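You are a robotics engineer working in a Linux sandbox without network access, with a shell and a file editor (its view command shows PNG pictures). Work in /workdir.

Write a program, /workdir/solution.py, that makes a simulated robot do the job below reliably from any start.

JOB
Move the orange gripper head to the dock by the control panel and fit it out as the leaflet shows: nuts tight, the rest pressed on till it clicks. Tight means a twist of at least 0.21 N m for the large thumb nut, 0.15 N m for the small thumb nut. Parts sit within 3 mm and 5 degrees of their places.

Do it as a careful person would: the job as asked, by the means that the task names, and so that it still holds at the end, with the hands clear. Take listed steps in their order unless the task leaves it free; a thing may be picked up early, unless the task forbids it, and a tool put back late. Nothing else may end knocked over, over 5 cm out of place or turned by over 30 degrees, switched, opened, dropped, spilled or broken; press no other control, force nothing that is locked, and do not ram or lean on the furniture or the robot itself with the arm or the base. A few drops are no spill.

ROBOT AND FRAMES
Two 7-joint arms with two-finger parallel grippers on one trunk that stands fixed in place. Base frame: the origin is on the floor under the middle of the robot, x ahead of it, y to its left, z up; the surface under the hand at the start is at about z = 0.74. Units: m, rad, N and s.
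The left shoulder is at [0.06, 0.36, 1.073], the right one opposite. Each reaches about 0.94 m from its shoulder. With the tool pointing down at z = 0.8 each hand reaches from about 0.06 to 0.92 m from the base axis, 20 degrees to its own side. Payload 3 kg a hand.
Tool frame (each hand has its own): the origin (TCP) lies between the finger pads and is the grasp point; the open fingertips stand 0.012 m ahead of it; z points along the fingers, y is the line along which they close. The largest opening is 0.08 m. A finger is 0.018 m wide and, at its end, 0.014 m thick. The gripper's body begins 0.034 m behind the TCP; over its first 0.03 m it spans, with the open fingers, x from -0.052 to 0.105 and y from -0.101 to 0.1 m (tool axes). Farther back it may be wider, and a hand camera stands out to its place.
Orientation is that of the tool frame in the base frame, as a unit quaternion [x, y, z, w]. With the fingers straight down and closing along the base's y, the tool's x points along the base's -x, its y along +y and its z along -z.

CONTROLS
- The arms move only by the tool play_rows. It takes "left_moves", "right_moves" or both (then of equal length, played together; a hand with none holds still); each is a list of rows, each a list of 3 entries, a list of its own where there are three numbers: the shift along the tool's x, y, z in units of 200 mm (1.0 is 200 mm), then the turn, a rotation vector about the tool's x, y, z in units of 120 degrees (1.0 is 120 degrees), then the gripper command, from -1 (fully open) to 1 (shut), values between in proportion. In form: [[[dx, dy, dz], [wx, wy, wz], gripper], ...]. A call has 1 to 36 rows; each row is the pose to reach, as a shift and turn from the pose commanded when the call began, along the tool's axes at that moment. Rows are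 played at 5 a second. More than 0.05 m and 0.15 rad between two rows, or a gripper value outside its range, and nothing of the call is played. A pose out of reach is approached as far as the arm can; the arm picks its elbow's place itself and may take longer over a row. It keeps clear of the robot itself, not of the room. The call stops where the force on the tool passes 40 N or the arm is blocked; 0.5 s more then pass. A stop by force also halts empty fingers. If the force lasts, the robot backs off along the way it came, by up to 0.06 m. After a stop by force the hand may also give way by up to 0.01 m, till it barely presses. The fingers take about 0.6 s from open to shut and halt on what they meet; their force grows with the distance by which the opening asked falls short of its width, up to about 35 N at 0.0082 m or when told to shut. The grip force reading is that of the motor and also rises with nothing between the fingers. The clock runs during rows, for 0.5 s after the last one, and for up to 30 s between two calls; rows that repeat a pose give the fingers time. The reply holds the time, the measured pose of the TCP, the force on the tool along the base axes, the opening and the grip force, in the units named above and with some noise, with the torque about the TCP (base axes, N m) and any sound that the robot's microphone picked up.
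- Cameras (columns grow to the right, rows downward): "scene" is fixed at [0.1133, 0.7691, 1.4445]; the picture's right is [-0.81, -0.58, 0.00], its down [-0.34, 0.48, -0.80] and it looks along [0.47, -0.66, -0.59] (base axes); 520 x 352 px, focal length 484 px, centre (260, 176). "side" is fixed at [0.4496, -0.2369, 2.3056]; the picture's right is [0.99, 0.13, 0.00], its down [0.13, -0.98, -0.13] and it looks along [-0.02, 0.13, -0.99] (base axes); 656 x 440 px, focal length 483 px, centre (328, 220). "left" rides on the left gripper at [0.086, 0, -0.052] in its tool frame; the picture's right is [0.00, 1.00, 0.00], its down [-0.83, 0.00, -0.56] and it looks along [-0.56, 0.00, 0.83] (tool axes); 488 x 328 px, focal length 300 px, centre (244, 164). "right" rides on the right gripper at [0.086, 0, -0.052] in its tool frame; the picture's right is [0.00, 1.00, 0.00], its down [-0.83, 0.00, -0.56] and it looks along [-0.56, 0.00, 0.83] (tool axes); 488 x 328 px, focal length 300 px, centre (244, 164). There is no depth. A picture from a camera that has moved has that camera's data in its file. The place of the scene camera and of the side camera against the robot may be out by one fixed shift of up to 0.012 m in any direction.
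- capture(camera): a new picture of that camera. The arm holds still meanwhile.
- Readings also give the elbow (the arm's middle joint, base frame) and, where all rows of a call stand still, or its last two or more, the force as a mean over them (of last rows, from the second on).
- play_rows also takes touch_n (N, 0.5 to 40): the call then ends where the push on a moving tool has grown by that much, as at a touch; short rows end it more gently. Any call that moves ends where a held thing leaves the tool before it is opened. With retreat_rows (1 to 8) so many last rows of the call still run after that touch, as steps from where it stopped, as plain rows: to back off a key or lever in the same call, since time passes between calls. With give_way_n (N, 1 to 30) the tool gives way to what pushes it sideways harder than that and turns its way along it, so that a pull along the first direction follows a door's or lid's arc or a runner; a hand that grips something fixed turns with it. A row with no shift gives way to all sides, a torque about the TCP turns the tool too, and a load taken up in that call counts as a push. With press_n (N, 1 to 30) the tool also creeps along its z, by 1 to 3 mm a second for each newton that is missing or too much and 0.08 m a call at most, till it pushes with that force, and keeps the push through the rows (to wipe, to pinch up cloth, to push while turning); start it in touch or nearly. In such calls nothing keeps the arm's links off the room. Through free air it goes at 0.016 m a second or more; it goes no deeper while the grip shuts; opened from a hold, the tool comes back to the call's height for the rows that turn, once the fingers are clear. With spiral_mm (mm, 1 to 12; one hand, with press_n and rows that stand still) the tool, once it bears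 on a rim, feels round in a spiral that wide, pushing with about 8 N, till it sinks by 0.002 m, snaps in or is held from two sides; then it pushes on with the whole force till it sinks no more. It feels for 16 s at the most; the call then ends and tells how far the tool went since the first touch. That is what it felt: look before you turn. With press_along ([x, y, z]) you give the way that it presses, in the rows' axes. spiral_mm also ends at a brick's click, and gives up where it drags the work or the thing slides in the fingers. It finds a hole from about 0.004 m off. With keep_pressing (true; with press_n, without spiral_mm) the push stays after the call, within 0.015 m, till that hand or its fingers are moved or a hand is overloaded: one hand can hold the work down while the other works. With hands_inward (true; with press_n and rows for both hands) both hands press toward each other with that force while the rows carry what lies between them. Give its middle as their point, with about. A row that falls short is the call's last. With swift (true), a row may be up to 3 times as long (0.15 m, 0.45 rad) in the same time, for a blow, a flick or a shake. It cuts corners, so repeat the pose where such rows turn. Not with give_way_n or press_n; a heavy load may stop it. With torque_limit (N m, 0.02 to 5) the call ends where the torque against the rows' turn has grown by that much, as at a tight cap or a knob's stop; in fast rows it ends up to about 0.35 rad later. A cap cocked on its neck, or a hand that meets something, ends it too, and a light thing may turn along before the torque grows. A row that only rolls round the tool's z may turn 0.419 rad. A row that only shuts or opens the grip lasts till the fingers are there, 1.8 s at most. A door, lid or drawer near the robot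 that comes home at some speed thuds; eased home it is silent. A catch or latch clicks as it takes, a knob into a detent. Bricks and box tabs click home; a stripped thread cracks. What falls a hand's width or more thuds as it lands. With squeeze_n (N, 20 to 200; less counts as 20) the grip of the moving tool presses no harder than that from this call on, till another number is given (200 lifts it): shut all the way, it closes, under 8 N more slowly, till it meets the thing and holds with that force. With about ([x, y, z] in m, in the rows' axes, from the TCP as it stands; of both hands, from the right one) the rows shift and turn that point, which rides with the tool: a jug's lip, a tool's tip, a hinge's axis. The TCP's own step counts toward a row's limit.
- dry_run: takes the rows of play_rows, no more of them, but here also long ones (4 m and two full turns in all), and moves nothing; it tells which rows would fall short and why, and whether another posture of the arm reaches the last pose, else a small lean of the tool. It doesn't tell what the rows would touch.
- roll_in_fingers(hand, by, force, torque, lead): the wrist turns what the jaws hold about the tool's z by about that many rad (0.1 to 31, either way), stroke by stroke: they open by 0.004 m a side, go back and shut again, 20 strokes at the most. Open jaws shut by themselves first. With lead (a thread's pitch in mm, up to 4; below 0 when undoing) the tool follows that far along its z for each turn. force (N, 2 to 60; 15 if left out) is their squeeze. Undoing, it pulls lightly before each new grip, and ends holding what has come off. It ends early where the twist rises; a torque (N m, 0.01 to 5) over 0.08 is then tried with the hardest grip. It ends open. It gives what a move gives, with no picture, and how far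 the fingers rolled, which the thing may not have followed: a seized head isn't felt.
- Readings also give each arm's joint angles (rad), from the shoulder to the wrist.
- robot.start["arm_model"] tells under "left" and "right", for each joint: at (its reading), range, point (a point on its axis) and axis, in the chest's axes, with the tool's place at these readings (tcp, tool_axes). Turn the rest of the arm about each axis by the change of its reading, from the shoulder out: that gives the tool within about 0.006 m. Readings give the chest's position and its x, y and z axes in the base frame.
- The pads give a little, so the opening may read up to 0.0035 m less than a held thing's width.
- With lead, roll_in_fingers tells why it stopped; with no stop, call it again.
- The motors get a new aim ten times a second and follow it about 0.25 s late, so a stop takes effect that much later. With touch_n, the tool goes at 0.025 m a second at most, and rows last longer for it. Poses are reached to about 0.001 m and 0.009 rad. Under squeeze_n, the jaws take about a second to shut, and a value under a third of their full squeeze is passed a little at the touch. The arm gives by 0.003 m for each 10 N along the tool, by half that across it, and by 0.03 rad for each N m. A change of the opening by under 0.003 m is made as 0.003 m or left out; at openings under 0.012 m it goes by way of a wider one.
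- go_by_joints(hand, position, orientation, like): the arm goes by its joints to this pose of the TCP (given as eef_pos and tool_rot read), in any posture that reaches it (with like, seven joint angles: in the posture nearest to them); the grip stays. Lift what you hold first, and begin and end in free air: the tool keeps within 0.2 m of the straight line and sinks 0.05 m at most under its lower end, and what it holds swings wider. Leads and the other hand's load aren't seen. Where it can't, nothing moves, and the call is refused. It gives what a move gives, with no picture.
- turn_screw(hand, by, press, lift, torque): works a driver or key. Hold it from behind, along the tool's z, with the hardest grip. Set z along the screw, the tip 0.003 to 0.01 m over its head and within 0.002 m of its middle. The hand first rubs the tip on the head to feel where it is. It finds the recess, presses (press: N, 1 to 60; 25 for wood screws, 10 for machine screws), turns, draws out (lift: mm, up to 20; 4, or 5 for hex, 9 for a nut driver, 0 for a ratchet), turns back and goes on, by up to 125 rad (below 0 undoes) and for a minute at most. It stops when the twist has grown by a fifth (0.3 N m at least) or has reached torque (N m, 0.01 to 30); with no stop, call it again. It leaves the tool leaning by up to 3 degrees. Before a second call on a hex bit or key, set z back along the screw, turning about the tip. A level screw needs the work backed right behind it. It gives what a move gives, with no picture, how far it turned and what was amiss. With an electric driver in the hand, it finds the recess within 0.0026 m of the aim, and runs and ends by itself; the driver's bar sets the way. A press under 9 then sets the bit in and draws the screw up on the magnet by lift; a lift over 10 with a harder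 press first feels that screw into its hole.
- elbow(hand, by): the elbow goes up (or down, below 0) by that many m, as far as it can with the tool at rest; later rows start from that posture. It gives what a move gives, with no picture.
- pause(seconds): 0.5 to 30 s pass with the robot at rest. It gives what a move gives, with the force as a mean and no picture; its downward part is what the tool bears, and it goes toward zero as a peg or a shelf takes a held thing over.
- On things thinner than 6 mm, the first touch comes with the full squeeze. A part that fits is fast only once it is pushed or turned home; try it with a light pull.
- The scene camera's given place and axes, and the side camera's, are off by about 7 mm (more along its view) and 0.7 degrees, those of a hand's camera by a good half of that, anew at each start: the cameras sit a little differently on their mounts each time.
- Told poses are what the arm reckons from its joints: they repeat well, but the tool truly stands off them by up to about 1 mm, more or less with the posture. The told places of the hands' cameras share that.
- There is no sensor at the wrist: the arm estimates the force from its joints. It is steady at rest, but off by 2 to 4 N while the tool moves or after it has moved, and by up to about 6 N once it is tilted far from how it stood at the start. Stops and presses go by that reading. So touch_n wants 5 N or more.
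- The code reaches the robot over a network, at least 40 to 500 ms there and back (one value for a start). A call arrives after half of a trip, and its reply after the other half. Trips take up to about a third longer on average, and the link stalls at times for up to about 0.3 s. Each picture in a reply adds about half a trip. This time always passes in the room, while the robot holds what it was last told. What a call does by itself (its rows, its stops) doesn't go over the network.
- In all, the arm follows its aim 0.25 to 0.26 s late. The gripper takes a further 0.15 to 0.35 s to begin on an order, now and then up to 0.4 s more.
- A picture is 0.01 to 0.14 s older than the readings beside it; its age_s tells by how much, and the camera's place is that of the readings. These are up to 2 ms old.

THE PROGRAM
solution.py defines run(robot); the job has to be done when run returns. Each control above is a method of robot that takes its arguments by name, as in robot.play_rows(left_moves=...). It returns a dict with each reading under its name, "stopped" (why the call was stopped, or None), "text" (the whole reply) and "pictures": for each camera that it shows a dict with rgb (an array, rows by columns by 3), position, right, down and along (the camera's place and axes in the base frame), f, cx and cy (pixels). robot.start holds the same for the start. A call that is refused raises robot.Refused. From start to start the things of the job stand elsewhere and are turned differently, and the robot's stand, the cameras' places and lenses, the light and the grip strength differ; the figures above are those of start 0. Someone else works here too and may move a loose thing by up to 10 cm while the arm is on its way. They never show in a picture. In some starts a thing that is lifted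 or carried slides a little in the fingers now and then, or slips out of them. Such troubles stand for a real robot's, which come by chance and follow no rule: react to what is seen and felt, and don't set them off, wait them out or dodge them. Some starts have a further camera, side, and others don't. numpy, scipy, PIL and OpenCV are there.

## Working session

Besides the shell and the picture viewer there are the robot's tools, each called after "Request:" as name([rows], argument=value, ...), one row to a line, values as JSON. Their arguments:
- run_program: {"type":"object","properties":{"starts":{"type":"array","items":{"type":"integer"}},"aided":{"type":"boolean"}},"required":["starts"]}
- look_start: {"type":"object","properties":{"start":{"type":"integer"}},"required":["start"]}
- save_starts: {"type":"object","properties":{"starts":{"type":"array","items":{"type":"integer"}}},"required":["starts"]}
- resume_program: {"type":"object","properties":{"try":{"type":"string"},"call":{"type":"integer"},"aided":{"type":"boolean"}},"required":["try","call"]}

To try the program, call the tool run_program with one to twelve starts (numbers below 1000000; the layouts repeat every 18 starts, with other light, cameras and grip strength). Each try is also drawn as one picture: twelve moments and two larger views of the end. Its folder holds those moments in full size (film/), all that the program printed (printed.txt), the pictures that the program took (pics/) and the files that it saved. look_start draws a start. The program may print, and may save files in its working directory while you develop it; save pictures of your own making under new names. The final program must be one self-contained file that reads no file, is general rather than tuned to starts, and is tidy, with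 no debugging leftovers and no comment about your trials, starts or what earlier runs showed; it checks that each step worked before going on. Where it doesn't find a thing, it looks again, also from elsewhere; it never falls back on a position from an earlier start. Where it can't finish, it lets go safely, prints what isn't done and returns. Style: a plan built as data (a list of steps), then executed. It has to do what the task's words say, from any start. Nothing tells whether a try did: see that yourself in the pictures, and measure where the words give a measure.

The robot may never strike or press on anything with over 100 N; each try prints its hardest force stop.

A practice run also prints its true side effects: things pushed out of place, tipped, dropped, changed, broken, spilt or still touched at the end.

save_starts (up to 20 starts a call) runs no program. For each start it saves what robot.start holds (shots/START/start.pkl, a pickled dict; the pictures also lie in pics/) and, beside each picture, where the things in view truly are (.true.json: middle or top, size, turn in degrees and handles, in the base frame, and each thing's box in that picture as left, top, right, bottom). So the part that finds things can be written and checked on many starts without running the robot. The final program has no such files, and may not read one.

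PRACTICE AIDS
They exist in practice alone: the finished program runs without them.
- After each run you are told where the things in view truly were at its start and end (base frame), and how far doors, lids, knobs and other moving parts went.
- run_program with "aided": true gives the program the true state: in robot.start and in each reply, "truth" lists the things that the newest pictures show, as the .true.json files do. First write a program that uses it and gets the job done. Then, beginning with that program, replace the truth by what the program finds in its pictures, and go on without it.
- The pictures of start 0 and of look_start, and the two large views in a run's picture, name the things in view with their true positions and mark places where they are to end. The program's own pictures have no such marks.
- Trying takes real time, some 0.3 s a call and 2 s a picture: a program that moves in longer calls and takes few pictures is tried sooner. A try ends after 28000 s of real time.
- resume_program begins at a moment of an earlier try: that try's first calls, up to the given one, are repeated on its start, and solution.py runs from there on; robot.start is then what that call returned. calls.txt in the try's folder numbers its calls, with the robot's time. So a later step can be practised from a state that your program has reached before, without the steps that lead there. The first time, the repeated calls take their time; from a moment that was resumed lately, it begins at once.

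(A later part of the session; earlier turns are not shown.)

```bash
cd /workdir; cat dev/rec.py dev/state.py dev/off.py; cat tmp/t15.py tmp/t18.py tmp/t24.py; ls; ls runs 2>/dev/null | head -30
```

```text
import pickle as _pk, base64 as _b64, zlib as _zl
_R=None; STATE=None
class Recorder:
    def __init__(s, robot):
        s._r=robot; s.start=robot.start; s.Refused=robot.Refused; s.n=0; s.t=robot.start['t']; s.f=open('log.pkl','wb'); s.txt=open('notes.txt','w')
        _pk.dump(('start',{},robot.start),s.f)
    def __getattr__(s,name):
        fn=getattr(s._r,name)
        def call(**kw):
            try: r=fn(**kw)
            except s.Refused as e:
                note('refused',name=name,why=str(e)[:200]); raise
            s.n+=1; _pk.dump((name,kw,r),s.f); s.f.flush()
            if 't' in r: s.t=r['t']
            if r.get('stopped') or r.get('heard'): s.txt.write(f"    {s.n} {name}: {str(r.get('stopped'))[:110]} | {r.get('heard','')}\n")
            return r
        return call
def dev_begin(robot):
    global _R
    _R=Recorder(robot); return _R
def _short(v):
    if isinstance(v,np.ndarray) and v.shape==(4,4): return f"[{v[0,3]*1e3:.1f} {v[1,3]*1e3:.1f} {v[2,3]*1e3:.1f} y{math.degrees(yaw_of(v)):.1f} t{math.degrees(tilt_of(v)):.1f}]"
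    if isinstance(v,np.ndarray): return str(v.round(4).tolist())
    if isinstance(v,float): return f"{v:.3f}"
    if isinstance(v,(list,tuple)): return '('+' '.join(map(_short,v))+')'
    return str(v)
def note(tag,state=None,**kw):
    if _R is None: return
    if state is not None:
        P=lambda ps:[(p.kind.name,p.frame,p.score) for p in ps]
        st=dict(arms=[(a.mount,a.bench_tones,a.asked_opening,a.load and P([a.load])[0]) for a in state.arms],fixed=P(state.bench.fixed),loose=P(state.bench.loose),free=np.packbits(state.bench.free),bare=state.bench.bare)
        _pk.dump(('state',{'call':_R.n},st),_R.f)
    _pk.dump(('note',dict(kw,tag=tag,call=_R.n),None),_R.f); _R.f.flush()
    _R.txt.write(f"{_R.n} t={_R.t:.0f} {tag}: "+' '.join(f'{k}={_short(v)}' for k,v in kw.items())+'\n'); _R.txt.flush()
    if tag in('trouble','refused','end'): print(_R.n,f't={_R.t:.0f}',tag,*kw.values())
def dev_load(job,st):
    K={k.name:k for k in SMALL_KINDS+(HEAD,DOCK)}; P=lambda ps:[Part(K[n],f,s) for n,f,s in ps]
    for a,(m,t,o,l) in zip(job.arms,st['arms']): a.mount,a.bench_tones,a.asked_opening,a.load=m,t,o,l and P([l])[0]
    b=job.bench; b.fixed,b.loose=P(st['fixed']),P(st['loose']); b.bare=st['bare']; b.free=np.unpackbits(st['free'])[:b.free.size].reshape(b.free.shape)>0
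def dev_resume(job):
    if STATE is None: return False
    dev_load(job,_pk.loads(_zl.decompress(_b64.b64decode(STATE)))); return True
"""state.py RUN START CALL -> tmp/state.py, to be appended to the build"""
exec(open('/workdir/dev/off.py').read())
import base64,zlib
log=readlog(rundir(int(sys.argv[1]),int(sys.argv[2])))
st=[r for n,k,r in log if n=='state' and k['call']==int(sys.argv[3])][-1]
open('/workdir/tmp/state.py','w').write('\nSTATE=%r\n'%base64.b64encode(zlib.compress(pickle.dumps(st))).decode())
"""offline helpers: load the sources, replay logs"""
import glob,pickle,sys,os,json,time
sys.path.insert(0,'/workdir/dev')
from mont import mont
for _f in sorted(glob.glob('/workdir/src/*.py'))+['/workdir/dev/rec.py']: exec(compile(open(_f).read(),_f,'exec'))
np.set_printoptions(precision=4,suppress=True,linewidth=170)
def readlog(d):
    out=[]
    with open(d+'/log.pkl','rb') as f:
        while True:
            try: out.append(pickle.load(f))
            except (EOFError,pickle.UnpicklingError): return out
class Fake: pass
def shots_of(d):
    log=readlog(d); rb=Fake(); rb.start=log[0][2]
    arms={n:Arm(rb,n) for n in('left','right')}; shots=[]
    i=0
    for name,kw,r in log[1:]:
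        if name not in('note','state','mount'): i+=1
        if name=='note' and kw['tag']=='calibrated': arms[kw['arm']].mount=kw['mount']
        elif name=='note' and kw['tag']=='tones': arms[kw['arm']].bench_tones=kw['tones']
        elif name=='state':
            for a,x in zip(arms.values(),r['arms']): a.mount,a.bench_tones=x[:2]
        elif name=='capture' and kw['camera'] in arms:
            s=Shot(r['pictures'][kw['camera']],arms[kw['camera']]); s.call=i; s.truth=r.get('truth'); shots.append(s)
        elif name=='mount': arms[kw['arm']].mount=r
        elif isinstance(r,dict) and 'left_eef_pos' in r:
            for a in arms.values(): a.note(r)
    return arms,shots,log
def truth_of(start):
    things={}
    for f in glob.glob(f'/workdir/shots/{start%18}/pics/*.true.json'):
        for x in json.load(open(f))['things']: things[(x['name'],tuple(x['centre']))]=x
    return list(things.values())
def rundir(n,s): return glob.glob(f'/workdir/runs/{n:03d}_start{s}')[0]
SV=lambda s: rundir(6 if s<24 else 7,s)
def dots(s,pts,scale=2,crop=True,im=None,color=(0,255,0)):
    if im is None: im=cv2.resize(s.rgb.astype(np.uint8),None,fx=scale,fy=scale,interpolation=cv2.INTER_CUBIC)
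    uv=(s.project(pts[:,:3])+.5)*scale-.5
    for u in uv:
        if np.abs(u).max()<1e4: cv2.circle(im,tuple((u*16).round().astype(int).tolist()),14,color,-1,cv2.LINE_AA,4)
    if crop:
        lo=np.maximum(uv.min(0)-30,0).astype(int); hi=(uv.max(0)+30).astype(int); im=im[lo[1]:hi[1],lo[0]:hi[0]]
    return im
def maskview(s):
    im=np.full(s.rgb.shape,(255,0,255),np.uint8)
    for n,c in (('bench',(150,140,120)),('any',(255,255,255)),('yellow',(255,220,0)),('orange',(255,90,0)),('blue',(0,80,255)),('black',(0,0,0))): im[s.masks[n]>0]=c
    return im
def shot_at(shots,call): return [s for s in shots if s.call<=call][-1]
def notes_of(log,tag=None): return [k for n,k,r in log if n=='note' and (tag is None or k['tag']==tag)]
def label(im,t): im=np.ascontiguousarray(im.astype(np.uint8)); cv2.putText(im,str(t),(4,16),0,0.5,(255,255,0),1,cv2.LINE_AA); return im
KIND={k.name:k for k in SMALL_KINDS+(HEAD,DOCK)}
def overlay(s,kind,frame,scale=1): 
    return dots(s,apply(frame,edge_samples(s,frame,kind.edges)[:,:3]),scale,False)
exec(open('/workdir/dev/off.py').read())
K={k.name:k for k in SMALL_KINDS+(HEAD,)}
for st in map(int,sys.argv[1:]):
    arms,shots,log=shots_of(SV(st)); T=truth_of(st); arms=list(arms.values())
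    b=Bench(); d=Part(DOCK,find_dock(shots)); b.fixed.append(d); ch=Chooser(b,arms)
    b.loose=[Part(K[x['name']],level(*x['centre'][:2],TABLE+(0.006 if 'head' in x['name'] else 0),math.radians(x['yaw']))) for x in T if x['name'] in K]
    for s in shots: b.carve(s)
    t0=time.time(); out=[]
    def shift(m,tag):
        b.loose.remove(m.part); b.loose.append(m.target); out.append(f'[{tag} {m.part.kind.name.split()[-1]} {m.arm.name[0]}{m.cost:.1f} lean{tilt_of(m.hold):.2f}->{m.target.frame[:2,3].round(2)}]')
    for p in list(b.loose):
        if ch.hemmed_in(p):
            m=ch.way_round([p])
            if m is None: out.append('NOCLEAR '+p.kind.name); continue
            shift(m,'clear')
    for step in PLAN:
        seats=step.seats_on(b.fixed); n=0
        while seats:
            parts=[p for p in b.loose if p.kind is step.kind]
            m=ch.direct(parts,seats)
            if m is None:
                n+=1
                m=ch.way_round(parts)
                if m is None or n>6: out.append('FAIL '+step.kind.name); b.fixed+=[Part(step.kind,s.frame) for s in seats]; break
                shift(m,'relay'); continue
            room=Room(b,m.part); c,tool=room.easiest(m.arm,m.target,m.hold,RELEASE_PLAY)
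            out.append(f'{step.kind.name.split()[-1][0]}:{m.arm.name[0]}'+(f'{m.cost-c:.0f}+{c:.0f}' if m.cost>2.5 else ''))
            b.loose.remove(m.part); b.fixed.append(Part(step.kind,m.target.frame)); seats.remove(m.target)
    print(st%18,f'{time.time()-t0:.0f}s',' '.join(out))
if len(sys.argv)==2:
    im=np.dstack([b.bare*255,b.free[...,0]*255,b.heights()/0.28*255]).astype(np.uint8); im=cv2.resize(im,None,fx=5,fy=5,interpolation=cv2.INTER_NEAREST)
    for x in T: cv2.circle(im,tuple(((np.array(x['centre'][:2])-CORNER)/COARSE*5)[::-1].astype(int).tolist()),5,(255,0,0),-1)
    mont([im],1,'tmp/a.png',flip=True)
exec(open('/workdir/dev/off.py').read())
CZ={'orange gripper head':0.0435,'gripper finger':0.014,'large thumb nut':0.01,'small thumb nut':0.009,'yellow part pusher':0.02,'black finger tip':0.017,'blue air coupling':0.017}
for st in map(int,sys.argv[2:]):
    arms,shots,log=shots_of(rundir(int(sys.argv[1]),st))
    for k in notes_of(log,'in hand'):
        s=shot_at(shots,k['call']); mid=apply(s.tool@k['held'],(0,0,CZ[k['kind']]))
        T=[x for x in s.truth if x['name']==k['kind'] and math.dist(x['centre'],mid)<0.03]
        if not T: continue
        d=(np.array(T[0]['centre'])-mid)@s.tool[:3,:3]*1e3
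        if length(d)>1.8 or T[0]['tilt']>2 or k['share']<0.6: print(st,k['call'],s.arm.name[0],k['kind'],'true shift',d.round(1),'tilt',T[0]['tilt'],'fit',(k['change'][:3]*1e3).round(1),round(k['share'],2),s.opening)
exec(open('/workdir/dev/off.py').read())
for st in range(18,36):
    arms,shots,log=shots_of(SV(st)); d=find_dock(shots)
    print(st,[(p.kind.name,((inverse(d)@p.frame)[:2,3]*1e3).round(0),round(p.score,2)) for p in find_fixtures(shots,d)])
ims=[]
for st in (40,43,36,48):
    arms,shots,log=shots_of(rundir(14,st)); dock=notes_of(log,'calibrated')[0]['dock']
    b=Bench(); b.fixed=[Part(DOCK,dock)]+find_fixtures(shots[:12],dock); print([round(p.score,2) for p in b.fixed])
    b.take_in(shots[1:12]); b.take_in(shots[12:23]); T=truth_of(st)
    for p in b.loose:
        d,x=min(((math.dist(x['centre'][:2],p.middle[:2]),i) for i,x in enumerate(T)))
        ok=d<0.02 and T[x]['name']==p.kind.name
        if not ok or p.score<0.6: print(st,'weak' if ok else 'FALSE',p.kind.name,round(p.score,2),p.middle[:2].round(3))
        if not ok:
            for s in shots[:23]:
                if s.shows(s.project(p.middle[None])).all() and likeness(s,p)>0.4: ims+=[dots(s,np.vstack(p.pieces),1,False),maskview(s)]
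    print(len(b.loose))
mont(ims,2,'tmp/a.png')
__pycache__
dev
pics
runs
shots
solution.py
src
start0
tmp
002_start1
003_start3
004_start3
005_start0
006_start18
006_start19
006_start20
006_start21
006_start22
006_start23
007_start24
007_start25
007_start26
007_start27
007_start28
007_start29
007_start30
007_start31
007_start32
007_start33
007_start34
007_start35
008_start0
008_start12
008_start4
008_start7
009_start4
010_start4
011_start4
012_start4
```

```bash
cd /workdir; cut -c1-260 runs/014_start43/notes.txt | grep -v "roll_in_fingers\|rolled" | head -150
```

```text
17 t=23 calibrated: arm=left mount=[0.5 0.6 -1.9 y0.3 t0.3] dock=[679.8 139.7 759.7 y-0.1 t0.0] share=0.951
17 t=23 tones: arm=left tones=[0.06390000134706497, -0.14749999344348907, 4.8892998695373535]
40 t=62 calibrated: arm=right mount=[-1.3 -6.1 2.5 y-0.3 t0.1] dock=[680.1 140.4 758.9 y0.3 t0.0] share=0.983
40 t=62 tones: arm=right tones=[0.10010000318288803, -0.1860000044107437, 4.935800075531006]
48 t=72 relay: kind=yellow part pusher arm=left cost=0.193 to=[530.0 10.0 740.0 y-0.0 t0.0]
51 t=83 hover: kind=yellow part pusher was=[643.4 37.0 740.0 y0.0 t0.0] seen=(([643.6 38.1 740.0 y0.0 t0.0] 0.973))
54 t=90 close: kind=yellow part pusher was=[643.6 38.1 740.0 y0.0 t0.0] seen=[644.1 37.6 740.0 y0.0 t0.0] share=0.690
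58 t=96 gripped: kind=yellow part pusher held=[0.2 0.0 35.4 y-89.8 t0.1] opening=0.031
60 t=98 in hand: kind=yellow part pusher change=[0.0004, 0.0003, 0.0, -0.0013, 0.0007, 0.0] share=0.650 held=[0.2 0.0 35.4 y-89.8 t0.1]
64 t=106 move: kind=orange gripper head arm=left cost=0.365 at=[564.7 354.9 747.8 y43.7 t5.5]
66 t=111 hover: kind=orange gripper head was=[564.7 354.9 747.8 y43.7 t5.5] seen=(([564.9 355.4 748.3 y43.7 t5.6] 0.958))
69 t=117 close: kind=orange gripper head was=[564.9 355.4 748.3 y43.7 t5.6] seen=[564.6 355.7 748.5 y43.7 t5.7] share=0.872
74 t=124 gripped: kind=orange gripper head held=[0.6 0.0 48.3 y-0.1 t0.2] opening=0.056
76 t=130 in hand: kind=orange gripper head change=[-0.0, 0.0008, 0.0, -0.0017, -0.0, 0.0038] share=0.890 held=[0.6 0.0 48.3 y-0.1 t0.2]
    78 play_rows: stopped in row 7 (left hand): the force on the tool changed by as much as was asked; the commanded pose now li | 
78 t=135 lowered: kind=orange gripper head tool=[678.8 139.1 808.1 y-90.0 t0.1] at=[679.3 139.9 809.3 y-90.0 t0.5] seat=[679.8 139.7 759.7 y89.9 t0.0]
    79 play_rows: stopped in row 2 (left hand): it sank and bears again, or is held from two sides; the commanded pose is now th | 
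79 t=141 pressed: tool=[678.8 139.1 808.1 y-90.0 t0.1] at=[680.2 141.0 808.1 y-90.8 t0.2] heard=
82 t=144 seated: kind=orange gripper head was=[679.8 139.7 759.7 y89.9 t0.0] seen=[680.8 141.1 759.6 y89.2 t0.2] share=0.933
82 t=144 move: kind=large thumb nut arm=left cost=0.460 at=[472.6 -110.4 740.0 y0.0 t0.0]
84 t=148 hover: kind=large thumb nut was=[472.6 -110.4 740.0 y0.0 t0.0] seen=(([475.6 -108.9 740.0 y-0.0 t0.0] 0.939))
87 t=154 close: kind=large thumb nut was=[475.6 -108.9 740.0 y-0.0 t0.0] seen=[475.6 -110.3 740.0 y-0.0 t0.0] share=0.807
91 t=160 gripped: kind=large thumb nut held=[0.2 0.0 19.4 y-89.6 t0.2] opening=0.029
93 t=164 in hand: kind=large thumb nut change=[0.0007, 0.0005, 0.0002, -0.0003, 0.0005, 0.0] share=0.823 held=[0.2 0.0 19.4 y-89.6 t0.2]
93 t=164 base: kind=orange gripper head was=[680.8 141.1 759.7 y89.2 t0.0] seen=[679.8 140.9 759.7 y89.2 t0.0] share=0.537
    98 play_rows: stopped in row 5 (left hand): the force on the tool changed by as much as was asked; the commanded pose now li | 
98 t=171 lowered: kind=large thumb nut tool=[612.7 141.3 787.2 y-0.4 t0.2] at=[613.1 139.9 794.9 y-0.5 t0.0] seat=[611.8 141.8 767.7 y89.2 t0.0]
98 t=171 sweep: low=-0.390 high=0.390
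145 t=325 stroked: at=[612.5 139.7 785.9 y-22.7 t0.2] tool=[612.7 141.3 787.2 y-0.4 t0.2]
181 t=413 twists: idle=[-0.08, -0.08, -0.08, -0.12, -0.04, -0.04] readings=[0.17, 0.23, 0.21, 0.17, 0.11, 0.1, -0.08, -0.07, -0.21, 0.18, 0.36, 0.42]
184 t=416 seated: kind=large thumb nut was=[611.8 141.8 767.7 y89.2 t0.0] seen=[611.6 141.0 767.7 y89.2 t0.0] share=1.000
184 t=416 move: kind=large thumb nut arm=left cost=1.069 at=[575.1 -64.7 740.0 y-0.0 t0.0]
186 t=419 hover: kind=large thumb nut was=[575.1 -64.7 740.0 y-0.0 t0.0] seen=(([573.2 -64.7 740.0 y-0.0 t0.0] 0.961))
189 t=425 close: kind=large thumb nut was=[573.2 -64.7 740.0 y-0.0 t0.0] seen=[573.5 -65.4 740.0 y-0.0 t0.0] share=0.907
191 t=428 gripped: kind=large thumb nut held=[-0.3 0.0 19.1 y-60.1 t0.4] opening=0.029
194 t=438 in hand: kind=large thumb nut change=[0.0021, 0.0, 0.0001, -0.0001, 0.0001, -0.0] share=0.213 held=[-0.3 0.0 19.1 y-60.1 t0.4]
194 t=438 trouble: what=the large thumb nut does not sit in the fingers as it should
197 t=447 in hand: kind=large thumb nut change=[0.0036, 0.0006, 0.0001, -0.0004, -0.0, -0.0] share=0.484 held=[-0.3 0.0 19.1 y-60.1 t0.4]
    199 play_rows: stopped in row 9 (left hand): the force on the tool changed by as much as was asked; the commanded pose now li | 
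201 t=454 move: kind=large thumb nut arm=left cost=1.062 at=[530.0 -91.0 740.0 y-0.0 t0.0]
203 t=456 hover: kind=large thumb nut was=[530.0 -91.0 740.0 y-0.0 t0.0] seen=(([530.1 -94.0 740.0 y-0.0 t0.0] 0.935))
206 t=462 close: kind=large thumb nut was=[530.1 -94.0 740.0 y-0.0 t0.0] seen=[530.2 -94.9 740.0 y-0.0 t0.0] share=0.945
211 t=469 gripped: kind=large thumb nut held=[-0.4 0.0 18.2 y-89.8 t0.3] opening=0.029
213 t=477 in hand: kind=large thumb nut change=[0.0024, 0.0, 0.0001, -0.0, -0.0002, 0.0] share=0.345 held=[-0.4 0.0 18.2 y-89.8 t0.3]
213 t=477 trouble: what=the large thumb nut does not sit in the fingers as it should
216 t=486 in hand: kind=large thumb nut change=[0.0033, 0.0007, 0.0001, -0.0004, -0.0, -0.0] share=0.492 held=[-0.4 0.0 18.2 y-89.8 t0.3]
    218 play_rows: stopped in row 9 (left hand): the force on the tool changed by as much as was asked; the commanded pose now li | 
220 t=493 move: kind=large thumb nut arm=left cost=1.062 at=[530.6 -89.8 740.0 y-0.0 t0.0]
222 t=495 hover: kind=large thumb nut was=[530.6 -89.8 740.0 y-0.0 t0.0] seen=(([530.5 -91.4 740.0 y-0.0 t0.0] 0.939))
225 t=501 close: kind=large thumb nut was=[530.5 -91.4 740.0 y-0.0 t0.0] seen=[530.6 -92.4 740.0 y-0.0 t0.0] share=0.851
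228 t=505 gripped: kind=large thumb nut held=[0.2 0.0 19.3 y-90.0 t0.3] opening=0.029
230 t=512 in hand: kind=large thumb nut change=[-0.0001, 0.0007, 0.0003, -0.0007, 0.0015, 0.0] share=0.983 held=[0.2 0.0 19.3 y-90.0 t0.3]
230 t=512 base: kind=orange gripper head was=[680.8 141.1 759.7 y89.2 t0.0] seen=[679.6 139.6 758.6 y89.3 t0.0] share=0.676
    235 play_rows: stopped in row 4 (left hand): the force on the tool changed by as much as was asked; the commanded pose now li | 
235 t=518 lowered: kind=large thumb nut tool=[747.7 138.0 786.1 y-0.7 t0.2] at=[748.4 140.0 794.5 y-0.7 t0.2] seat=[747.6 138.8 766.6 y89.3 t0.0]
235 t=518 sweep: low=-0.390 high=0.390
282 t=674 stroked: at=[748.3 139.9 784.9 y-23.1 t0.1] tool=[747.7 138.0 786.1 y-0.7 t0.2]
327 t=822 twists: idle=[-0.03, -0.03, -0.11, -0.13, -0.1, -0.16] readings=[0.06, 0.01, 0.31, 0.31, 0.35, 0.36, 0.3, 0.14, 0.17, 0.14, 0.07, 0.06]
330 t=825 seated: kind=large thumb nut was=[747.6 138.8 766.6 y89.3 t0.0] seen=[747.8 140.9 766.5 y89.3 t0.0] share=1.000
330 t=825 move: kind=gripper finger arm=right cost=2.023 at=[738.0 -243.6 740.0 y4.1 t0.0]
334 t=838 hover: kind=gripper finger was=[738.0 -243.6 740.0 y4.1 t0.0] seen=(([739.9 -242.8 740.0 y5.2 t0.0] 0.803))
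337 t=845 close: kind=gripper finger was=[739.9 -242.8 740.0 y5.2 t0.0] seen=[739.5 -242.9 740.0 y4.3 t0.0] share=1.000
340 t=849 gripped: kind=gripper finger held=[-5.0 0.0 14.8 y179.9 t0.3] opening=0.022
342 t=855 in hand: kind=gripper finger change=[-0.0006, -0.0002, 0.0004, 0.0017, 0.0193, -0.0078] share=0.867 held=[-5.0 0.0 14.8 y179.9 t0.3]
342 t=855 base: kind=orange gripper head was=[680.8 141.1 759.7 y89.2 t0.0] seen=[680.9 140.4 759.6 y89.6 t0.1] share=0.751
    345 play_rows: stopped in row 8 (right hand): the force on the tool changed by as much as was asked; the commanded pose now l | 
345 t=860 lowered: kind=gripper finger tool=[680.3 91.0 836.0 y89.1 t1.0] at=[680.3 91.3 842.8 y89.0 t0.8] seat=[680.6 96.5 820.7 y-90.4 t0.1]
    346 play_rows: stopped in row 2 (right hand): it sank and bears again, or is held from two sides; the commanded pose is now t | 
346 t=872 pressed: tool=[680.3 91.0 836.0 y89.1 t1.0] at=[679.5 90.8 835.9 y88.7 t0.3] heard=
349 t=875 seated: kind=gripper finger was=[680.6 96.5 820.7 y-90.4 t0.1] seen=[679.9 95.2 820.5 y-91.4 t0.2] share=0.872
349 t=875 relay: kind=gripper finger arm=right cost=1.239 to=[530.0 -130.0 740.0 y-0.0 t0.0]
351 t=878 hover: kind=gripper finger was=[788.7 -146.4 740.0 y177.7 t0.0] seen=()
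357 t=889 trouble: what=the gripper finger was not where it was expected
357 t=889 relay: kind=gripper finger arm=right cost=1.265 to=[530.0 -130.0 740.0 y-0.0 t0.0]
359 t=892 hover: kind=gripper finger was=[790.4 -147.4 740.0 y177.7 t0.0] seen=(([794.6 -146.8 740.0 y177.6 t0.0] 0.553))
362 t=898 close: kind=gripper finger was=[794.6 -146.8 740.0 y177.6 t0.0] seen=[790.9 -145.5 740.0 y177.5 t0.0] share=1.000
365 t=902 gripped: kind=gripper finger held=[-5.0 0.0 15.3 y179.6 t0.3] opening=0.022
368 t=910 in hand: kind=gripper finger change=[-0.0001, -0.0003, 0.0, -0.0006, 0.0145, -0.0016] share=0.933 held=[-5.0 0.0 15.3 y179.6 t0.3]
    370 play_rows: stopped in row 9 (right hand): the force on the tool changed by as much as was asked; the commanded pose now l | 
372 t=918 move: kind=gripper finger arm=left cost=0.620 at=[530.4 -130.3 740.0 y-0.0 t0.0]
377 t=933 hover: kind=gripper finger was=[530.4 -130.3 740.0 y-0.0 t0.0] seen=(([531.9 -131.3 740.0 y-0.5 t0.0] 0.751))
380 t=939 close: kind=gripper finger was=[531.9 -131.3 740.0 y-0.5 t0.0] seen=[531.0 -131.3 740.0 y-0.3 t0.0] share=0.988
385 t=945 gripped: kind=gripper finger held=[-5.4 0.0 14.8 y-179.7 t0.2] opening=0.022
387 t=951 in hand: kind=gripper finger change=[-0.0006, 0.0009, 0.0002, 0.0014, 0.053, -0.0041] share=1.000 held=[-5.4 0.0 14.8 y-179.7 t0.2]
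387 t=951 base: kind=orange gripper head was=[680.8 141.1 759.7 y89.2 t0.0] seen=[681.2 140.7 759.9 y89.3 t0.0] share=0.791
    389 play_rows: stopped in row 8 (left hand): the force on the tool changed by as much as was asked; the commanded pose now li | 
389 t=955 lowered: kind=gripper finger tool=[680.9 190.7 835.9 y-90.6 t3.0] at=[681.0 191.2 836.2 y-90.5 t2.9] seat=[681.7 184.7 820.9 y89.3 t0.0]
392 t=959 seated: kind=gripper finger was=[681.7 184.7 820.9 y89.3 t0.0] seen=[681.6 185.7 820.8 y89.8 t0.1] share=0.925
392 t=959 move: kind=small thumb nut arm=left cost=1.652 at=[710.3 -47.5 740.0 y0.0 t0.0]
394 t=963 hover: kind=small thumb nut was=[710.3 -47.5 740.0 y0.0 t0.0] seen=(([710.8 -47.2 740.0 y-0.0 t0.0] 0.882))
397 t=969 close: kind=small thumb nut was=[710.8 -47.2 740.0 y-0.0 t0.0] seen=[711.0 -46.9 740.0 y-0.0 t0.0] share=0.857
399 t=972 gripped: kind=small thumb nut held=[0.3 0.0 18.8 y-120.1 t0.3] opening=0.020
401 t=976 in hand: kind=small thumb nut change=[-0.0007, 0.0002, -0.0, -0.0003, -0.0, 0.0] share=0.793 held=[0.3 0.0 18.8 y-120.1 t0.3]
401 t=976 base: kind=orange gripper head was=[680.8 141.1 759.7 y89.2 t0.0] seen=[680.9 141.9 759.6 y89.3 t0.0] share=0.568
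    406 play_rows: stopped in row 5 (left hand): the force on the tool changed by as much as was asked; the commanded pose now li | 
406 t=983 lowered: kind=small thumb nut tool=[679.8 84.3 853.4 y-75.8 t0.2] at=[680.0 82.3 858.9 y-75.9 t0.3] seat=[680.2 83.9 834.6 y89.3 t0.0]
406 t=983 sweep: low=-1.257 high=1.243
421 t=1059 stroked: at=[679.9 82.3 854.4 y-147.0 t0.2] tool=[679.8 84.3 853.4 y-75.8 t0.2]
451 t=1131 twists: idle=[-0.04, -0.07, -0.03, -0.1, -0.07, -0.02] readings=[0.06, -0.05, -0.04, -0.15, -0.12, -0.19, -0.05, -0.04, -0.06, -0.1, 0.03, 0.06]
475 t=1179 twists: idle=[-0.13, -0.18, -0.13, -0.18, -0.11, -0.13] readings=[0.15, 0.2, 0.19, 0.1, 0.0, -0.07, 0.01, -0.19, -0.03, -0.05, 0.07, 0.12]
478 t=1182 seated: kind=small thumb nut was=[680.2 83.9 834.6 y89.3 t0.0] seen=[680.0 83.3 834.3 y89.3 t0.0] share=0.843
478 t=1182 relay: kind=small thumb nut arm=left cost=2.603 to=[550.0 -70.0 740.0 y-0.0 t0.0]
481 t=1190 hover: kind=small thumb nut was=[776.1 5.2 740.0 y0.0 t0.0] seen=(([777.1 3.6 740.0 y-0.0 t0.0] 0.802))
484 t=1196 close: kind=small thumb nut was=[777.1 3.6 740.0 y-0.0 t0.0] seen=[776.3 3.8 740.0 y-0.0 t0.0] share=0.766
489 t=1202 gripped: kind=small thumb nut held=[-4.6 0.0 19.2 y151.0 t14.3] opening=0.020
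492 t=1211 in hand: kind=small thumb nut change=[-0.0003, 0.0002, 0.0001, -0.0002, 0.0002, -0.0] share=0.538 held=[-4.6 0.0 19.2 y151.0 t14.3]
496 t=1218 move: kind=small thumb nut arm=left cost=0.299 at=[550.4 -70.1 740.0 y-0.0 t0.0]
498 t=1220 hover: kind=small thumb nut was=[550.4 -70.1 740.0 y-0.0 t0.0] seen=(([550.4 -69.7 740.0 y0.0 t0.0] 0.846))
501 t=1226 close: kind=small thumb nut was=[550.4 -69.7 740.0 y0.0 t0.0] seen=[550.7 -69.1 740.0 y-0.0 t0.0] share=0.775
503 t=1230 gripped: kind=small thumb nut held=[0.1 0.0 19.5 y-90.0 t0.3] opening=0.020
505 t=1234 in hand: kind=small thumb nut change=[-0.001, 0.0, -0.0001, -0.0001, -0.0001, -0.0] share=0.552 held=[0.1 0.0 19.5 y-90.0 t0.3]
505 t=1234 base: kind=orange gripper head was=[680.8 141.1 759.7 y89.2 t0.0] seen=[681.1 140.9 759.9 y89.3 t0.0] share=0.748
    510 play_rows: stopped in row 3 (left hand): the force on the tool changed by as much as was asked; the commanded pose now li | 
510 t=1241 lowered: kind=small thumb nut tool=[681.7 199.8 854.3 y-90.7 t0.3] at=[681.8 200.2 864.8 y-90.4 t0.5] seat=[681.8 198.9 834.9 y89.3 t0.0]
    511 play_rows: stopped in row 2 (left hand): it sank and bears again, or is held from two sides; the commanded pose is now th | 
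511 t=1246 pressed: tool=[681.7 199.8 854.3 y-90.7 t0.3] at=[681.0 199.0 859.8 y-90.6 t0.3] heard=
511 t=1246 sweep: low=-1.371 high=1.129
526 t=1325 stroked: at=[680.4 197.9 854.2 y-155.8 t0.2] tool=[681.7 199.8 854.3 y-90.7 t0.3]
556 t=1399 twists: idle=[-0.08, -0.06, -0.05, -0.05, -0.07, -0.1] readings=[0.06, 0.04, 0.16, 0.15, 0.02, -0.04, 0.06, 0.02, 0.06, -0.06, -0.18, -0.11]
559 t=1402 seated: kind=small thumb nut was=[681.8 198.9 834.9 y89.3 t0.0] seen=[681.6 199.1 834.7 y89.3 t0.0] share=0.800
559 t=1402 move: kind=yellow part pusher arm=left cost=0.137 at=[529.8 8.6 740.0 y-0.0 t0.0]
561 t=1405 hover: kind=yellow part pusher was=[529.8 8.6 740.0 y-0.0 t0.0] seen=(([531.4 9.8 740.0 y0.0 t0.0] 0.977))
564 t=1411 close: kind=yellow part pusher was=[531.4 9.8 740.0 y0.0 t0.0] seen=[531.6 9.9 740.0 y0.0 t0.0] share=0.743
568 t=1417 gripped: kind=yellow part pusher held=[-0.3 0.0 35.6 y-75.0 t0.2] opening=0.031
570 t=1421 in hand: kind=yellow part pusher change=[-0.001, 0.0008, -0.0, -0.0015, 0.0004, -0.0] share=0.536 held=[-0.3 0.0 35.6 y-75.0 t0.2]
570 t=1421 base: kind=orange gripper head was=[680.8 141.1 759.7 y89.2 t0.0] seen=[681.2 141.5 759.6 y89.2 t0.1] share=0.682
    573 play_rows: stopped in row 5 (left hand): the force on the tool changed by as much as was asked; the commanded pose now li | 
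573 t=1426 lowered: kind=yellow part pusher tool=[680.4 142.9 850.2 y-90.8 t0.1] at=[680.4 142.6 851.9 y-90.9 t0.1] seat=[681.3 141.6 814.6 y89.2 t0.1]
    574 play_rows: stopped in row 2 (left hand): it sank and bears again, or is held from two sides; the commanded pose is now th | snap
574 t=1434 pressed: tool=[680.4 142.9 850.2 y-90.8 t0.1] at=[680.4 141.9 850.5 y-91.3 t0.9] heard=snap
577 t=1437 seated: kind=yellow part pusher was=[681.3 141.6 814.6 y89.2 t0.1] seen=[680.9 141.6 814.7 y89.2 t0.0] share=0.529
577 t=1437 move: kind=black finger tip arm=left cost=0.494 at=[543.7 78.9 740.0 y0.0 t0.0]
579 t=1440 hover: kind=black finger tip was=[543.7 78.9 740.0 y0.0 t0.0] seen=(([542.4 78.8 740.0 y-0.0 t0.0] 0.872))
582 t=1447 close: kind=black finger tip was=[542.4 78.8 740.0 y-0.0 t0.0] seen=[543.0 78.3 740.0 y-0.0 t0.0] share=0.989
584 t=1450 gripped: kind=black finger tip held=[-0.2 0.0 29.4 y-30.0 t0.2] opening=0.014
586 t=1454 in hand: kind=black finger tip change=[-0.001, 0.0007, -0.0001, -0.0019, 0.0002, 0.0] share=0.897 held=[-0.2 0.0 29.4 y-30.0 t0.2]
586 t=1454 base: kind=gripper finger was=[679.9 95.2 820.7 y-91.4 t0.0] seen=[679.5 96.3 820.6 y-91.8 t0.0] share=0.986
    591 play_rows: stopped in row 5 (left hand): the force on the tool changed by as much as was asked; the commanded pose now li | 
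591 t=1460 lowered: kind=black finger tip tool=[649.0 113.5 863.9 y-1.8 t0.3] at=[648.7 113.9 872.0 y-1.6 t0.3] seat=[650.0 114.2 834.6 y-91.8 t0.0]
    592 play_rows: stopped in row 2 (left hand): it sank and bears again, or is held from two sides; the commanded pose is now th | snap
592 t=1470 pressed: tool=[649.0 113.5 863.9 y-1.8 t0.3] at=[649.4 114.3 863.3 y-2.1 t1.3] heard=snap
595 t=1473 seated: kind=black finger tip was=[650.0 114.2 834.6 y-91.8 t0.0] seen=[649.1 115.5 834.5 y-91.8 t0.1] share=0.849
595 t=1473 move: kind=black finger tip arm=left cost=0.729 at=[622.0 -75.8 740.0 y-0.0 t0.0]
597 t=1477 hover: kind=black finger tip was=[622.0 -75.8 740.0 y-0.0 t0.0] seen=(([621.3 -75.8 740.0 y-0.0 t0.0] 0.876))
600 t=1484 close: kind=black finger tip was=[621.3 -75.8 740.0 y-0.0 t0.0] seen=[621.8 -76.9 740.0 y-0.0 t0.0] share=1.000
605 t=1490 gripped: kind=black finger tip held=[0.5 0.0 29.3 y-89.8 t0.4] opening=0.014
607 t=1496 in hand: kind=black finger tip change=[-0.0002, 0.0007, -0.0002, -0.0018, 0.0006, 0.0] share=0.891 held=[0.5 0.0 29.3 y-89.8 t0.4]
607 t=1496 base: kind=gripper finger was=[681.6 185.7 820.9 y89.8 t0.0] seen=[682.0 183.6 820.6 y89.5 t0.0] share=0.935
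    612 play_rows: stopped in row 3 (left hand): the force on the tool changed by as much as was asked; the commanded pose now li | 
612 t=1502 lowered: kind=black finger tip tool=[651.3 167.6 863.8 y179.7 t0.4] at=[651.9 168.1 876.0 y179.8 t0.2] seat=[651.8 166.9 834.6 y89.5 t0.0]
```

```bash
cd /workdir; for s in 36 48; do echo == $s; cut -c1-220 runs/014_start$s/notes.txt | grep -v "roll_in_fingers\|rolled" | tail -32; done
```

```text
== 36
620 t=1329 in hand: kind=blue air coupling change=[0.0, 0.0, 0.0, 0.0, 0.0, 0.0] share=0.000 held=[0.2 0.0 28.1 y-105.1 t0.2]
620 t=1329 trouble: what=the blue air coupling does not sit in the fingers as it should
623 t=1333 in hand: kind=blue air coupling change=[0.0004, -0.0, -0.0, 0.0, 0.0001, -0.0] share=0.943 held=[0.2 0.0 28.1 y-105.1 t0.2]
    625 play_rows: stopped in row 9 (left hand): the force on the tool changed by as much as was asked; the commanded pose now li | 
627 t=1339 move: kind=blue air coupling arm=left cost=0.978 at=[390.7 -209.5 740.0 y-0.0 t0.0]
629 t=1341 hover: kind=blue air coupling was=[390.7 -209.5 740.0 y-0.0 t0.0] seen=(([390.6 -209.5 740.0 y-0.0 t0.0] 0.932))
632 t=1346 close: kind=blue air coupling was=[390.6 -209.5 740.0 y-0.0 t0.0] seen=[390.3 -210.2 740.0 y0.0 t0.0] share=0.908
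634 t=1348 gripped: kind=blue air coupling held=[-0.1 0.0 29.0 y-105.1 t0.1] opening=0.017
636 t=1352 in hand: kind=blue air coupling change=[0.0, 0.0, 0.0, 0.0, 0.0, 0.0] share=0.000 held=[-0.1 0.0 29.0 y-105.1 t0.1]
636 t=1352 trouble: what=the blue air coupling does not sit in the fingers as it should
639 t=1357 in hand: kind=blue air coupling change=[0.0001, 0.0, -0.0, -0.0, 0.0001, -0.0] share=0.944 held=[-0.1 0.0 29.0 y-105.1 t0.1]
643 t=1363 move: kind=blue air coupling arm=left cost=0.978 at=[390.0 -210.2 740.0 y-0.0 t0.0]
645 t=1364 hover: kind=blue air coupling was=[390.0 -210.2 740.0 y-0.0 t0.0] seen=(([390.2 -209.1 740.0 y0.0 t0.0] 0.934))
648 t=1370 close: kind=blue air coupling was=[390.2 -209.1 740.0 y0.0 t0.0] seen=[389.8 -210.1 740.0 y-0.0 t0.0] share=0.908
651 t=1373 gripped: kind=blue air coupling held=[0.2 0.0 28.2 y-105.0 t0.1] opening=0.017
653 t=1377 in hand: kind=blue air coupling change=[0.0, 0.0, 0.0, 0.0, 0.0, 0.0] share=0.000 held=[0.2 0.0 28.2 y-105.0 t0.1]
653 t=1377 trouble: what=the blue air coupling does not sit in the fingers as it should
656 t=1382 in hand: kind=blue air coupling change=[0.0, -0.0001, -0.0, 0.0002, 0.0001, -0.0] share=0.917 held=[0.2 0.0 28.2 y-105.0 t0.1]
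660 t=1388 move: kind=blue air coupling arm=left cost=0.978 at=[390.3 -210.2 740.0 y-0.0 t0.0]
662 t=1389 hover: kind=blue air coupling was=[390.3 -210.2 740.0 y-0.0 t0.0] seen=(([390.5 -209.3 740.0 y0.0 t0.0] 0.933))
665 t=1394 close: kind=blue air coupling was=[390.5 -209.3 740.0 y0.0 t0.0] seen=[390.3 -210.0 740.0 y0.0 t0.0] share=0.870
670 t=1399 gripped: kind=blue air coupling held=[-0.3 0.0 29.7 y-105.0 t0.4] opening=0.017
672 t=1403 in hand: kind=blue air coupling change=[-0.0004, 0.0, -0.0, -0.0, -0.0, -0.0] share=0.000 held=[-0.3 0.0 29.7 y-105.0 t0.4]
672 t=1403 trouble: what=the blue air coupling does not sit in the fingers as it should
675 t=1408 in hand: kind=blue air coupling change=[-0.0006, 0.0001, -0.0001, -0.0001, -0.0, -0.0] share=0.895 held=[-0.3 0.0 29.7 y-105.0 t0.4]
679 t=1414 move: kind=blue air coupling arm=left cost=0.978 at=[389.9 -210.0 740.0 y-0.0 t0.0]
681 t=1416 hover: kind=blue air coupling was=[389.9 -210.0 740.0 y-0.0 t0.0] seen=(([390.2 -208.7 740.0 y0.0 t0.0] 0.933))
684 t=1421 close: kind=blue air coupling was=[390.2 -208.7 740.0 y0.0 t0.0] seen=[389.9 -209.5 740.0 y0.0 t0.0] share=0.896
687 t=1424 gripped: kind=blue air coupling held=[0.3 0.0 28.8 y-105.2 t0.2] opening=0.017
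689 t=1428 in hand: kind=blue air coupling change=[0.0, 0.0, 0.0, 0.0, 0.0, 0.0] share=0.000 held=[0.3 0.0 28.8 y-105.2 t0.2]
689 t=1428 trouble: what=the blue air coupling does not sit in the fingers as it should
690 t=1433 end: 
== 48
623 t=1403 gripped: kind=blue air coupling held=[-0.0 0.0 28.1 y59.7 t0.1] opening=0.017
625 t=1407 in hand: kind=blue air coupling change=[0.0, 0.0, 0.0, 0.0, 0.0, 0.0] share=0.000 held=[-0.0 0.0 28.1 y59.7 t0.1]
625 t=1407 trouble: what=the blue air coupling does not sit in the fingers as it should
628 t=1412 in hand: kind=blue air coupling change=[-0.0006, -0.0001, -0.0, 0.0003, -0.0001, -0.0] share=0.895 held=[-0.0 0.0 28.1 y59.7 t0.1]
632 t=1419 move: kind=blue air coupling arm=right cost=1.047 at=[550.2 109.6 740.0 y-0.0 t0.0]
634 t=1423 hover: kind=blue air coupling was=[550.2 109.6 740.0 y-0.0 t0.0] seen=(([550.2 109.2 740.0 y0.0 t0.0] 0.945))
637 t=1429 close: kind=blue air coupling was=[550.2 109.2 740.0 y0.0 t0.0] seen=[550.0 109.4 740.0 y-0.0 t0.0] share=0.904
639 t=1432 gripped: kind=blue air coupling held=[-0.0 0.0 29.2 y59.7 t0.1] opening=0.017
641 t=1435 in hand: kind=blue air coupling change=[0.0, 0.0, 0.0, 0.0, 0.0, 0.0] share=0.000 held=[-0.0 0.0 29.2 y59.7 t0.1]
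641 t=1435 trouble: what=the blue air coupling does not sit in the fingers as it should
644 t=1439 in hand: kind=blue air coupling change=[-0.0005, -0.0, -0.0, 0.0002, -0.0001, 0.0] share=0.921 held=[-0.0 0.0 29.2 y59.7 t0.1]
648 t=1446 move: kind=blue air coupling arm=right cost=1.046 at=[549.9 110.5 740.0 y-0.0 t0.0]
650 t=1448 hover: kind=blue air coupling was=[549.9 110.5 740.0 y-0.0 t0.0] seen=(([550.1 110.3 740.0 y0.0 t0.0] 0.944))
653 t=1454 close: kind=blue air coupling was=[550.1 110.3 740.0 y0.0 t0.0] seen=[549.8 109.8 740.0 y-0.0 t0.0] share=0.905
656 t=1458 gripped: kind=blue air coupling held=[0.0 0.0 28.9 y60.1 t0.1] opening=0.017
658 t=1462 in hand: kind=blue air coupling change=[-0.0, 0.0, -0.0, -0.0001, 0.0001, 0.0] share=0.000 held=[0.0 0.0 28.9 y60.1 t0.1]
658 t=1462 trouble: what=the blue air coupling does not sit in the fingers as it should
661 t=1467 in hand: kind=blue air coupling change=[-0.0008, -0.0, -0.0001, 0.0002, -0.0001, -0.0] share=0.897 held=[0.0 0.0 28.9 y60.1 t0.1]
665 t=1474 move: kind=blue air coupling arm=right cost=1.046 at=[550.7 110.0 740.0 y-0.0 t0.0]
667 t=1476 hover: kind=blue air coupling was=[550.7 110.0 740.0 y-0.0 t0.0] seen=(([550.5 109.4 740.0 y0.0 t0.0] 0.944))
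670 t=1482 close: kind=blue air coupling was=[550.5 109.4 740.0 y0.0 t0.0] seen=[550.7 109.1 740.0 y-0.0 t0.0] share=0.890
672 t=1485 gripped: kind=blue air coupling held=[-0.5 0.0 28.8 y60.0 t0.4] opening=0.017
674 t=1489 in hand: kind=blue air coupling change=[0.0, 0.0, 0.0, 0.0, 0.0, 0.0] share=0.000 held=[-0.5 0.0 28.8 y60.0 t0.4]
674 t=1489 trouble: what=the blue air coupling does not sit in the fingers as it should
677 t=1493 in hand: kind=blue air coupling change=[0.0002, -0.0001, -0.0, 0.0003, 0.0002, -0.0] share=0.923 held=[-0.5 0.0 28.8 y60.0 t0.4]
681 t=1500 move: kind=blue air coupling arm=right cost=1.046 at=[549.4 109.6 740.0 y-0.0 t0.0]
683 t=1502 hover: kind=blue air coupling was=[549.4 109.6 740.0 y-0.0 t0.0] seen=(([549.7 109.7 740.0 y0.0 t0.0] 0.945))
686 t=1508 close: kind=blue air coupling was=[549.7 109.7 740.0 y0.0 t0.0] seen=[549.7 109.7 740.0 y0.0 t0.0] share=0.841
688 t=1511 gripped: kind=blue air coupling held=[-0.1 0.0 28.8 y59.9 t0.1] opening=0.017
690 t=1515 in hand: kind=blue air coupling change=[0.0, 0.0, 0.0, 0.0, 0.0, 0.0] share=0.000 held=[-0.1 0.0 28.8 y59.9 t0.1]
690 t=1515 trouble: what=the blue air coupling does not sit in the fingers as it should
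691 t=1520 end: 
```

```bash
cd /workdir; cut -c1-260 runs/014_start43/notes.txt | grep -v "roll_in_fingers\|rolled" | tail -n +151 | head -60; ls runs/014_start43; ls start0 start0/pics
```

```text
    613 play_rows: stopped in row 2 (left hand): it sank and bears again, or is held from two sides; the commanded pose is now th | snap
613 t=1506 pressed: tool=[651.3 167.6 863.8 y179.7 t0.4] at=[650.2 167.5 863.0 y179.7 t0.9] heard=snap
616 t=1509 seated: kind=black finger tip was=[651.8 166.9 834.6 y89.5 t0.0] seen=[651.8 166.8 834.5 y89.5 t0.1] share=1.000
616 t=1509 relay: kind=black finger tip arm=right cost=0.000 to=[570.0 -90.0 740.0 y-0.0 t0.0]
620 t=1520 hover: kind=black finger tip was=[729.2 -172.3 740.0 y-0.0 t0.0] seen=(([728.3 -173.1 740.0 y-0.0 t0.0] 0.859))
623 t=1526 close: kind=black finger tip was=[728.3 -173.1 740.0 y-0.0 t0.0] seen=[729.2 -172.7 740.0 y-0.0 t0.0] share=1.000
628 t=1532 gripped: kind=black finger tip held=[0.3 0.0 29.5 y59.7 t0.2] opening=0.014
630 t=1534 in hand: kind=black finger tip change=[-0.0009, -0.0005, -0.0, 0.0011, -0.0002, -0.0] share=0.829 held=[0.3 0.0 29.5 y59.7 t0.2]
634 t=1542 move: kind=black finger tip arm=left cost=0.506 at=[570.0 -89.5 740.0 y-0.0 t0.0]
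637 t=1549 hover: kind=black finger tip was=[570.0 -89.5 740.0 y-0.0 t0.0] seen=(([570.1 -88.8 740.0 y0.0 t0.0] 0.877))
640 t=1555 close: kind=black finger tip was=[570.1 -88.8 740.0 y0.0 t0.0] seen=[570.6 -89.8 740.0 y0.0 t0.0] share=1.000
642 t=1558 gripped: kind=black finger tip held=[0.1 0.0 29.5 y-90.2 t0.3] opening=0.014
644 t=1563 in hand: kind=black finger tip change=[-0.001, 0.0007, -0.0002, -0.0021, 0.0003, 0.0] share=0.905 held=[0.1 0.0 29.5 y-90.2 t0.3]
644 t=1563 base: kind=gripper finger was=[679.9 95.2 820.7 y-91.4 t0.0] seen=[680.0 96.7 820.5 y-91.4 t0.0] share=0.769
    649 play_rows: stopped in row 5 (left hand): the force on the tool changed by as much as was asked; the commanded pose now li | 
649 t=1570 lowered: kind=black finger tip tool=[709.6 113.7 863.9 y-91.6 t0.1] at=[710.2 113.1 871.0 y-91.5 t0.2] seat=[710.4 112.9 834.5 y-91.4 t0.0]
    650 play_rows: stopped in row 2 (left hand): it sank and bears again, or is held from two sides; the commanded pose is now th | snap
650 t=1578 pressed: tool=[709.6 113.7 863.9 y-91.6 t0.1] at=[709.6 113.1 863.3 y-92.0 t1.5] heard=snap
653 t=1581 seated: kind=black finger tip was=[710.4 112.9 834.5 y-91.4 t0.0] seen=[710.5 113.0 834.3 y-91.4 t0.2] share=1.000
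653 t=1581 relay: kind=black finger tip arm=left cost=3.345 to=[610.0 -30.0 740.0 y-0.0 t0.0]
655 t=1589 hover: kind=black finger tip was=[826.7 40.5 740.0 y0.0 t0.0] seen=(([827.9 38.7 740.0 y-0.0 t0.0] 0.874))
    657 play_rows: stopped in row 17 (left hand): the force on the tool changed by as much as was asked; the commanded pose now l | 
665 t=1612 trouble: what=the black finger tip was not where it was expected
665 t=1612 relay: kind=black finger tip arm=left cost=3.414 to=[610.0 -30.0 740.0 y-0.0 t0.0]
667 t=1620 hover: kind=black finger tip was=[827.7 39.5 740.0 y0.0 t0.0] seen=(([828.1 39.1 740.0 y-0.0 t0.0] 0.870))
    669 play_rows: stopped in row 17 (left hand): the force on the tool changed by as much as was asked; the commanded pose now l | 
677 t=1644 trouble: what=the black finger tip was not where it was expected
677 t=1644 relay: kind=black finger tip arm=left cost=3.405 to=[610.0 -30.0 740.0 y-0.0 t0.0]
679 t=1651 hover: kind=black finger tip was=[827.6 39.5 740.0 y-0.0 t0.0] seen=(([828.0 38.9 740.0 y-0.0 t0.0] 0.876))
    681 play_rows: stopped in row 17 (left hand): the force on the tool changed by as much as was asked; the commanded pose now l | 
689 t=1675 trouble: what=the black finger tip was not where it was expected
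689 t=1675 relay: kind=black finger tip arm=left cost=3.392 to=[610.0 -30.0 740.0 y-0.0 t0.0]
691 t=1682 hover: kind=black finger tip was=[827.4 39.4 740.0 y-0.0 t0.0] seen=(([827.9 38.8 740.0 y-0.0 t0.0] 0.871))
    693 play_rows: stopped in row 17 (left hand): the force on the tool changed by as much as was asked; the commanded pose now l | 
701 t=1706 trouble: what=the black finger tip was not where it was expected
701 t=1706 relay: kind=black finger tip arm=left cost=3.389 to=[610.0 -30.0 740.0 y-0.0 t0.0]
703 t=1714 hover: kind=black finger tip was=[827.4 39.5 740.0 y0.0 t0.0] seen=(([827.8 39.5 740.0 y-0.0 t0.0] 0.880))
    705 play_rows: stopped in row 16 (left hand): the force on the tool changed by as much as was asked; the commanded pose now l | 
713 t=1737 trouble: what=the black finger tip was not where it was expected
713 t=1737 relay: kind=black finger tip arm=left cost=3.418 to=[610.0 -30.0 740.0 y-0.0 t0.0]
715 t=1745 hover: kind=black finger tip was=[827.7 39.5 740.0 y-0.0 t0.0] seen=(([827.9 38.8 740.0 y-0.0 t0.0] 0.867))
    717 play_rows: stopped in row 16 (left hand): the force on the tool changed by as much as was asked; the commanded pose now l | 
725 t=1768 trouble: what=the black finger tip was not where it was expected
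725 t=1768 relay: kind=black finger tip arm=left cost=3.436 to=[610.0 -30.0 740.0 y-0.0 t0.0]
727 t=1776 hover: kind=black finger tip was=[827.9 39.5 740.0 y0.0 t0.0] seen=(([828.0 38.6 740.0 y-0.0 t0.0] 0.853))
    729 play_rows: stopped in row 17 (left hand): the force on the tool changed by as much as was asked; the commanded pose now l | 
737 t=1800 trouble: what=the black finger tip was not where it was expected
737 t=1800 relay: kind=black finger tip arm=left cost=3.381 to=[610.0 -30.0 740.0 y-0.0 t0.0]
739 t=1807 hover: kind=black finger tip was=[827.4 39.7 740.0 y0.0 t0.0] seen=(([827.9 39.2 740.0 y-0.0 t0.0] 0.869))
    741 play_rows: stopped in row 16 (left hand): the force on the tool changed by as much as was asked; the commanded pose now l | 
749 t=1831 trouble: what=the black finger tip was not where it was expected
750 t=1836 end: 
calls.txt
film
film.png
log.pkl
notes.txt
pics
printed.txt
solution.py
start0:
pics

start0/pics:
000_left.json
000_left.png
000_right.json
000_right.png
000_scene.json
000_scene.png
000_side.json
000_side.png
```

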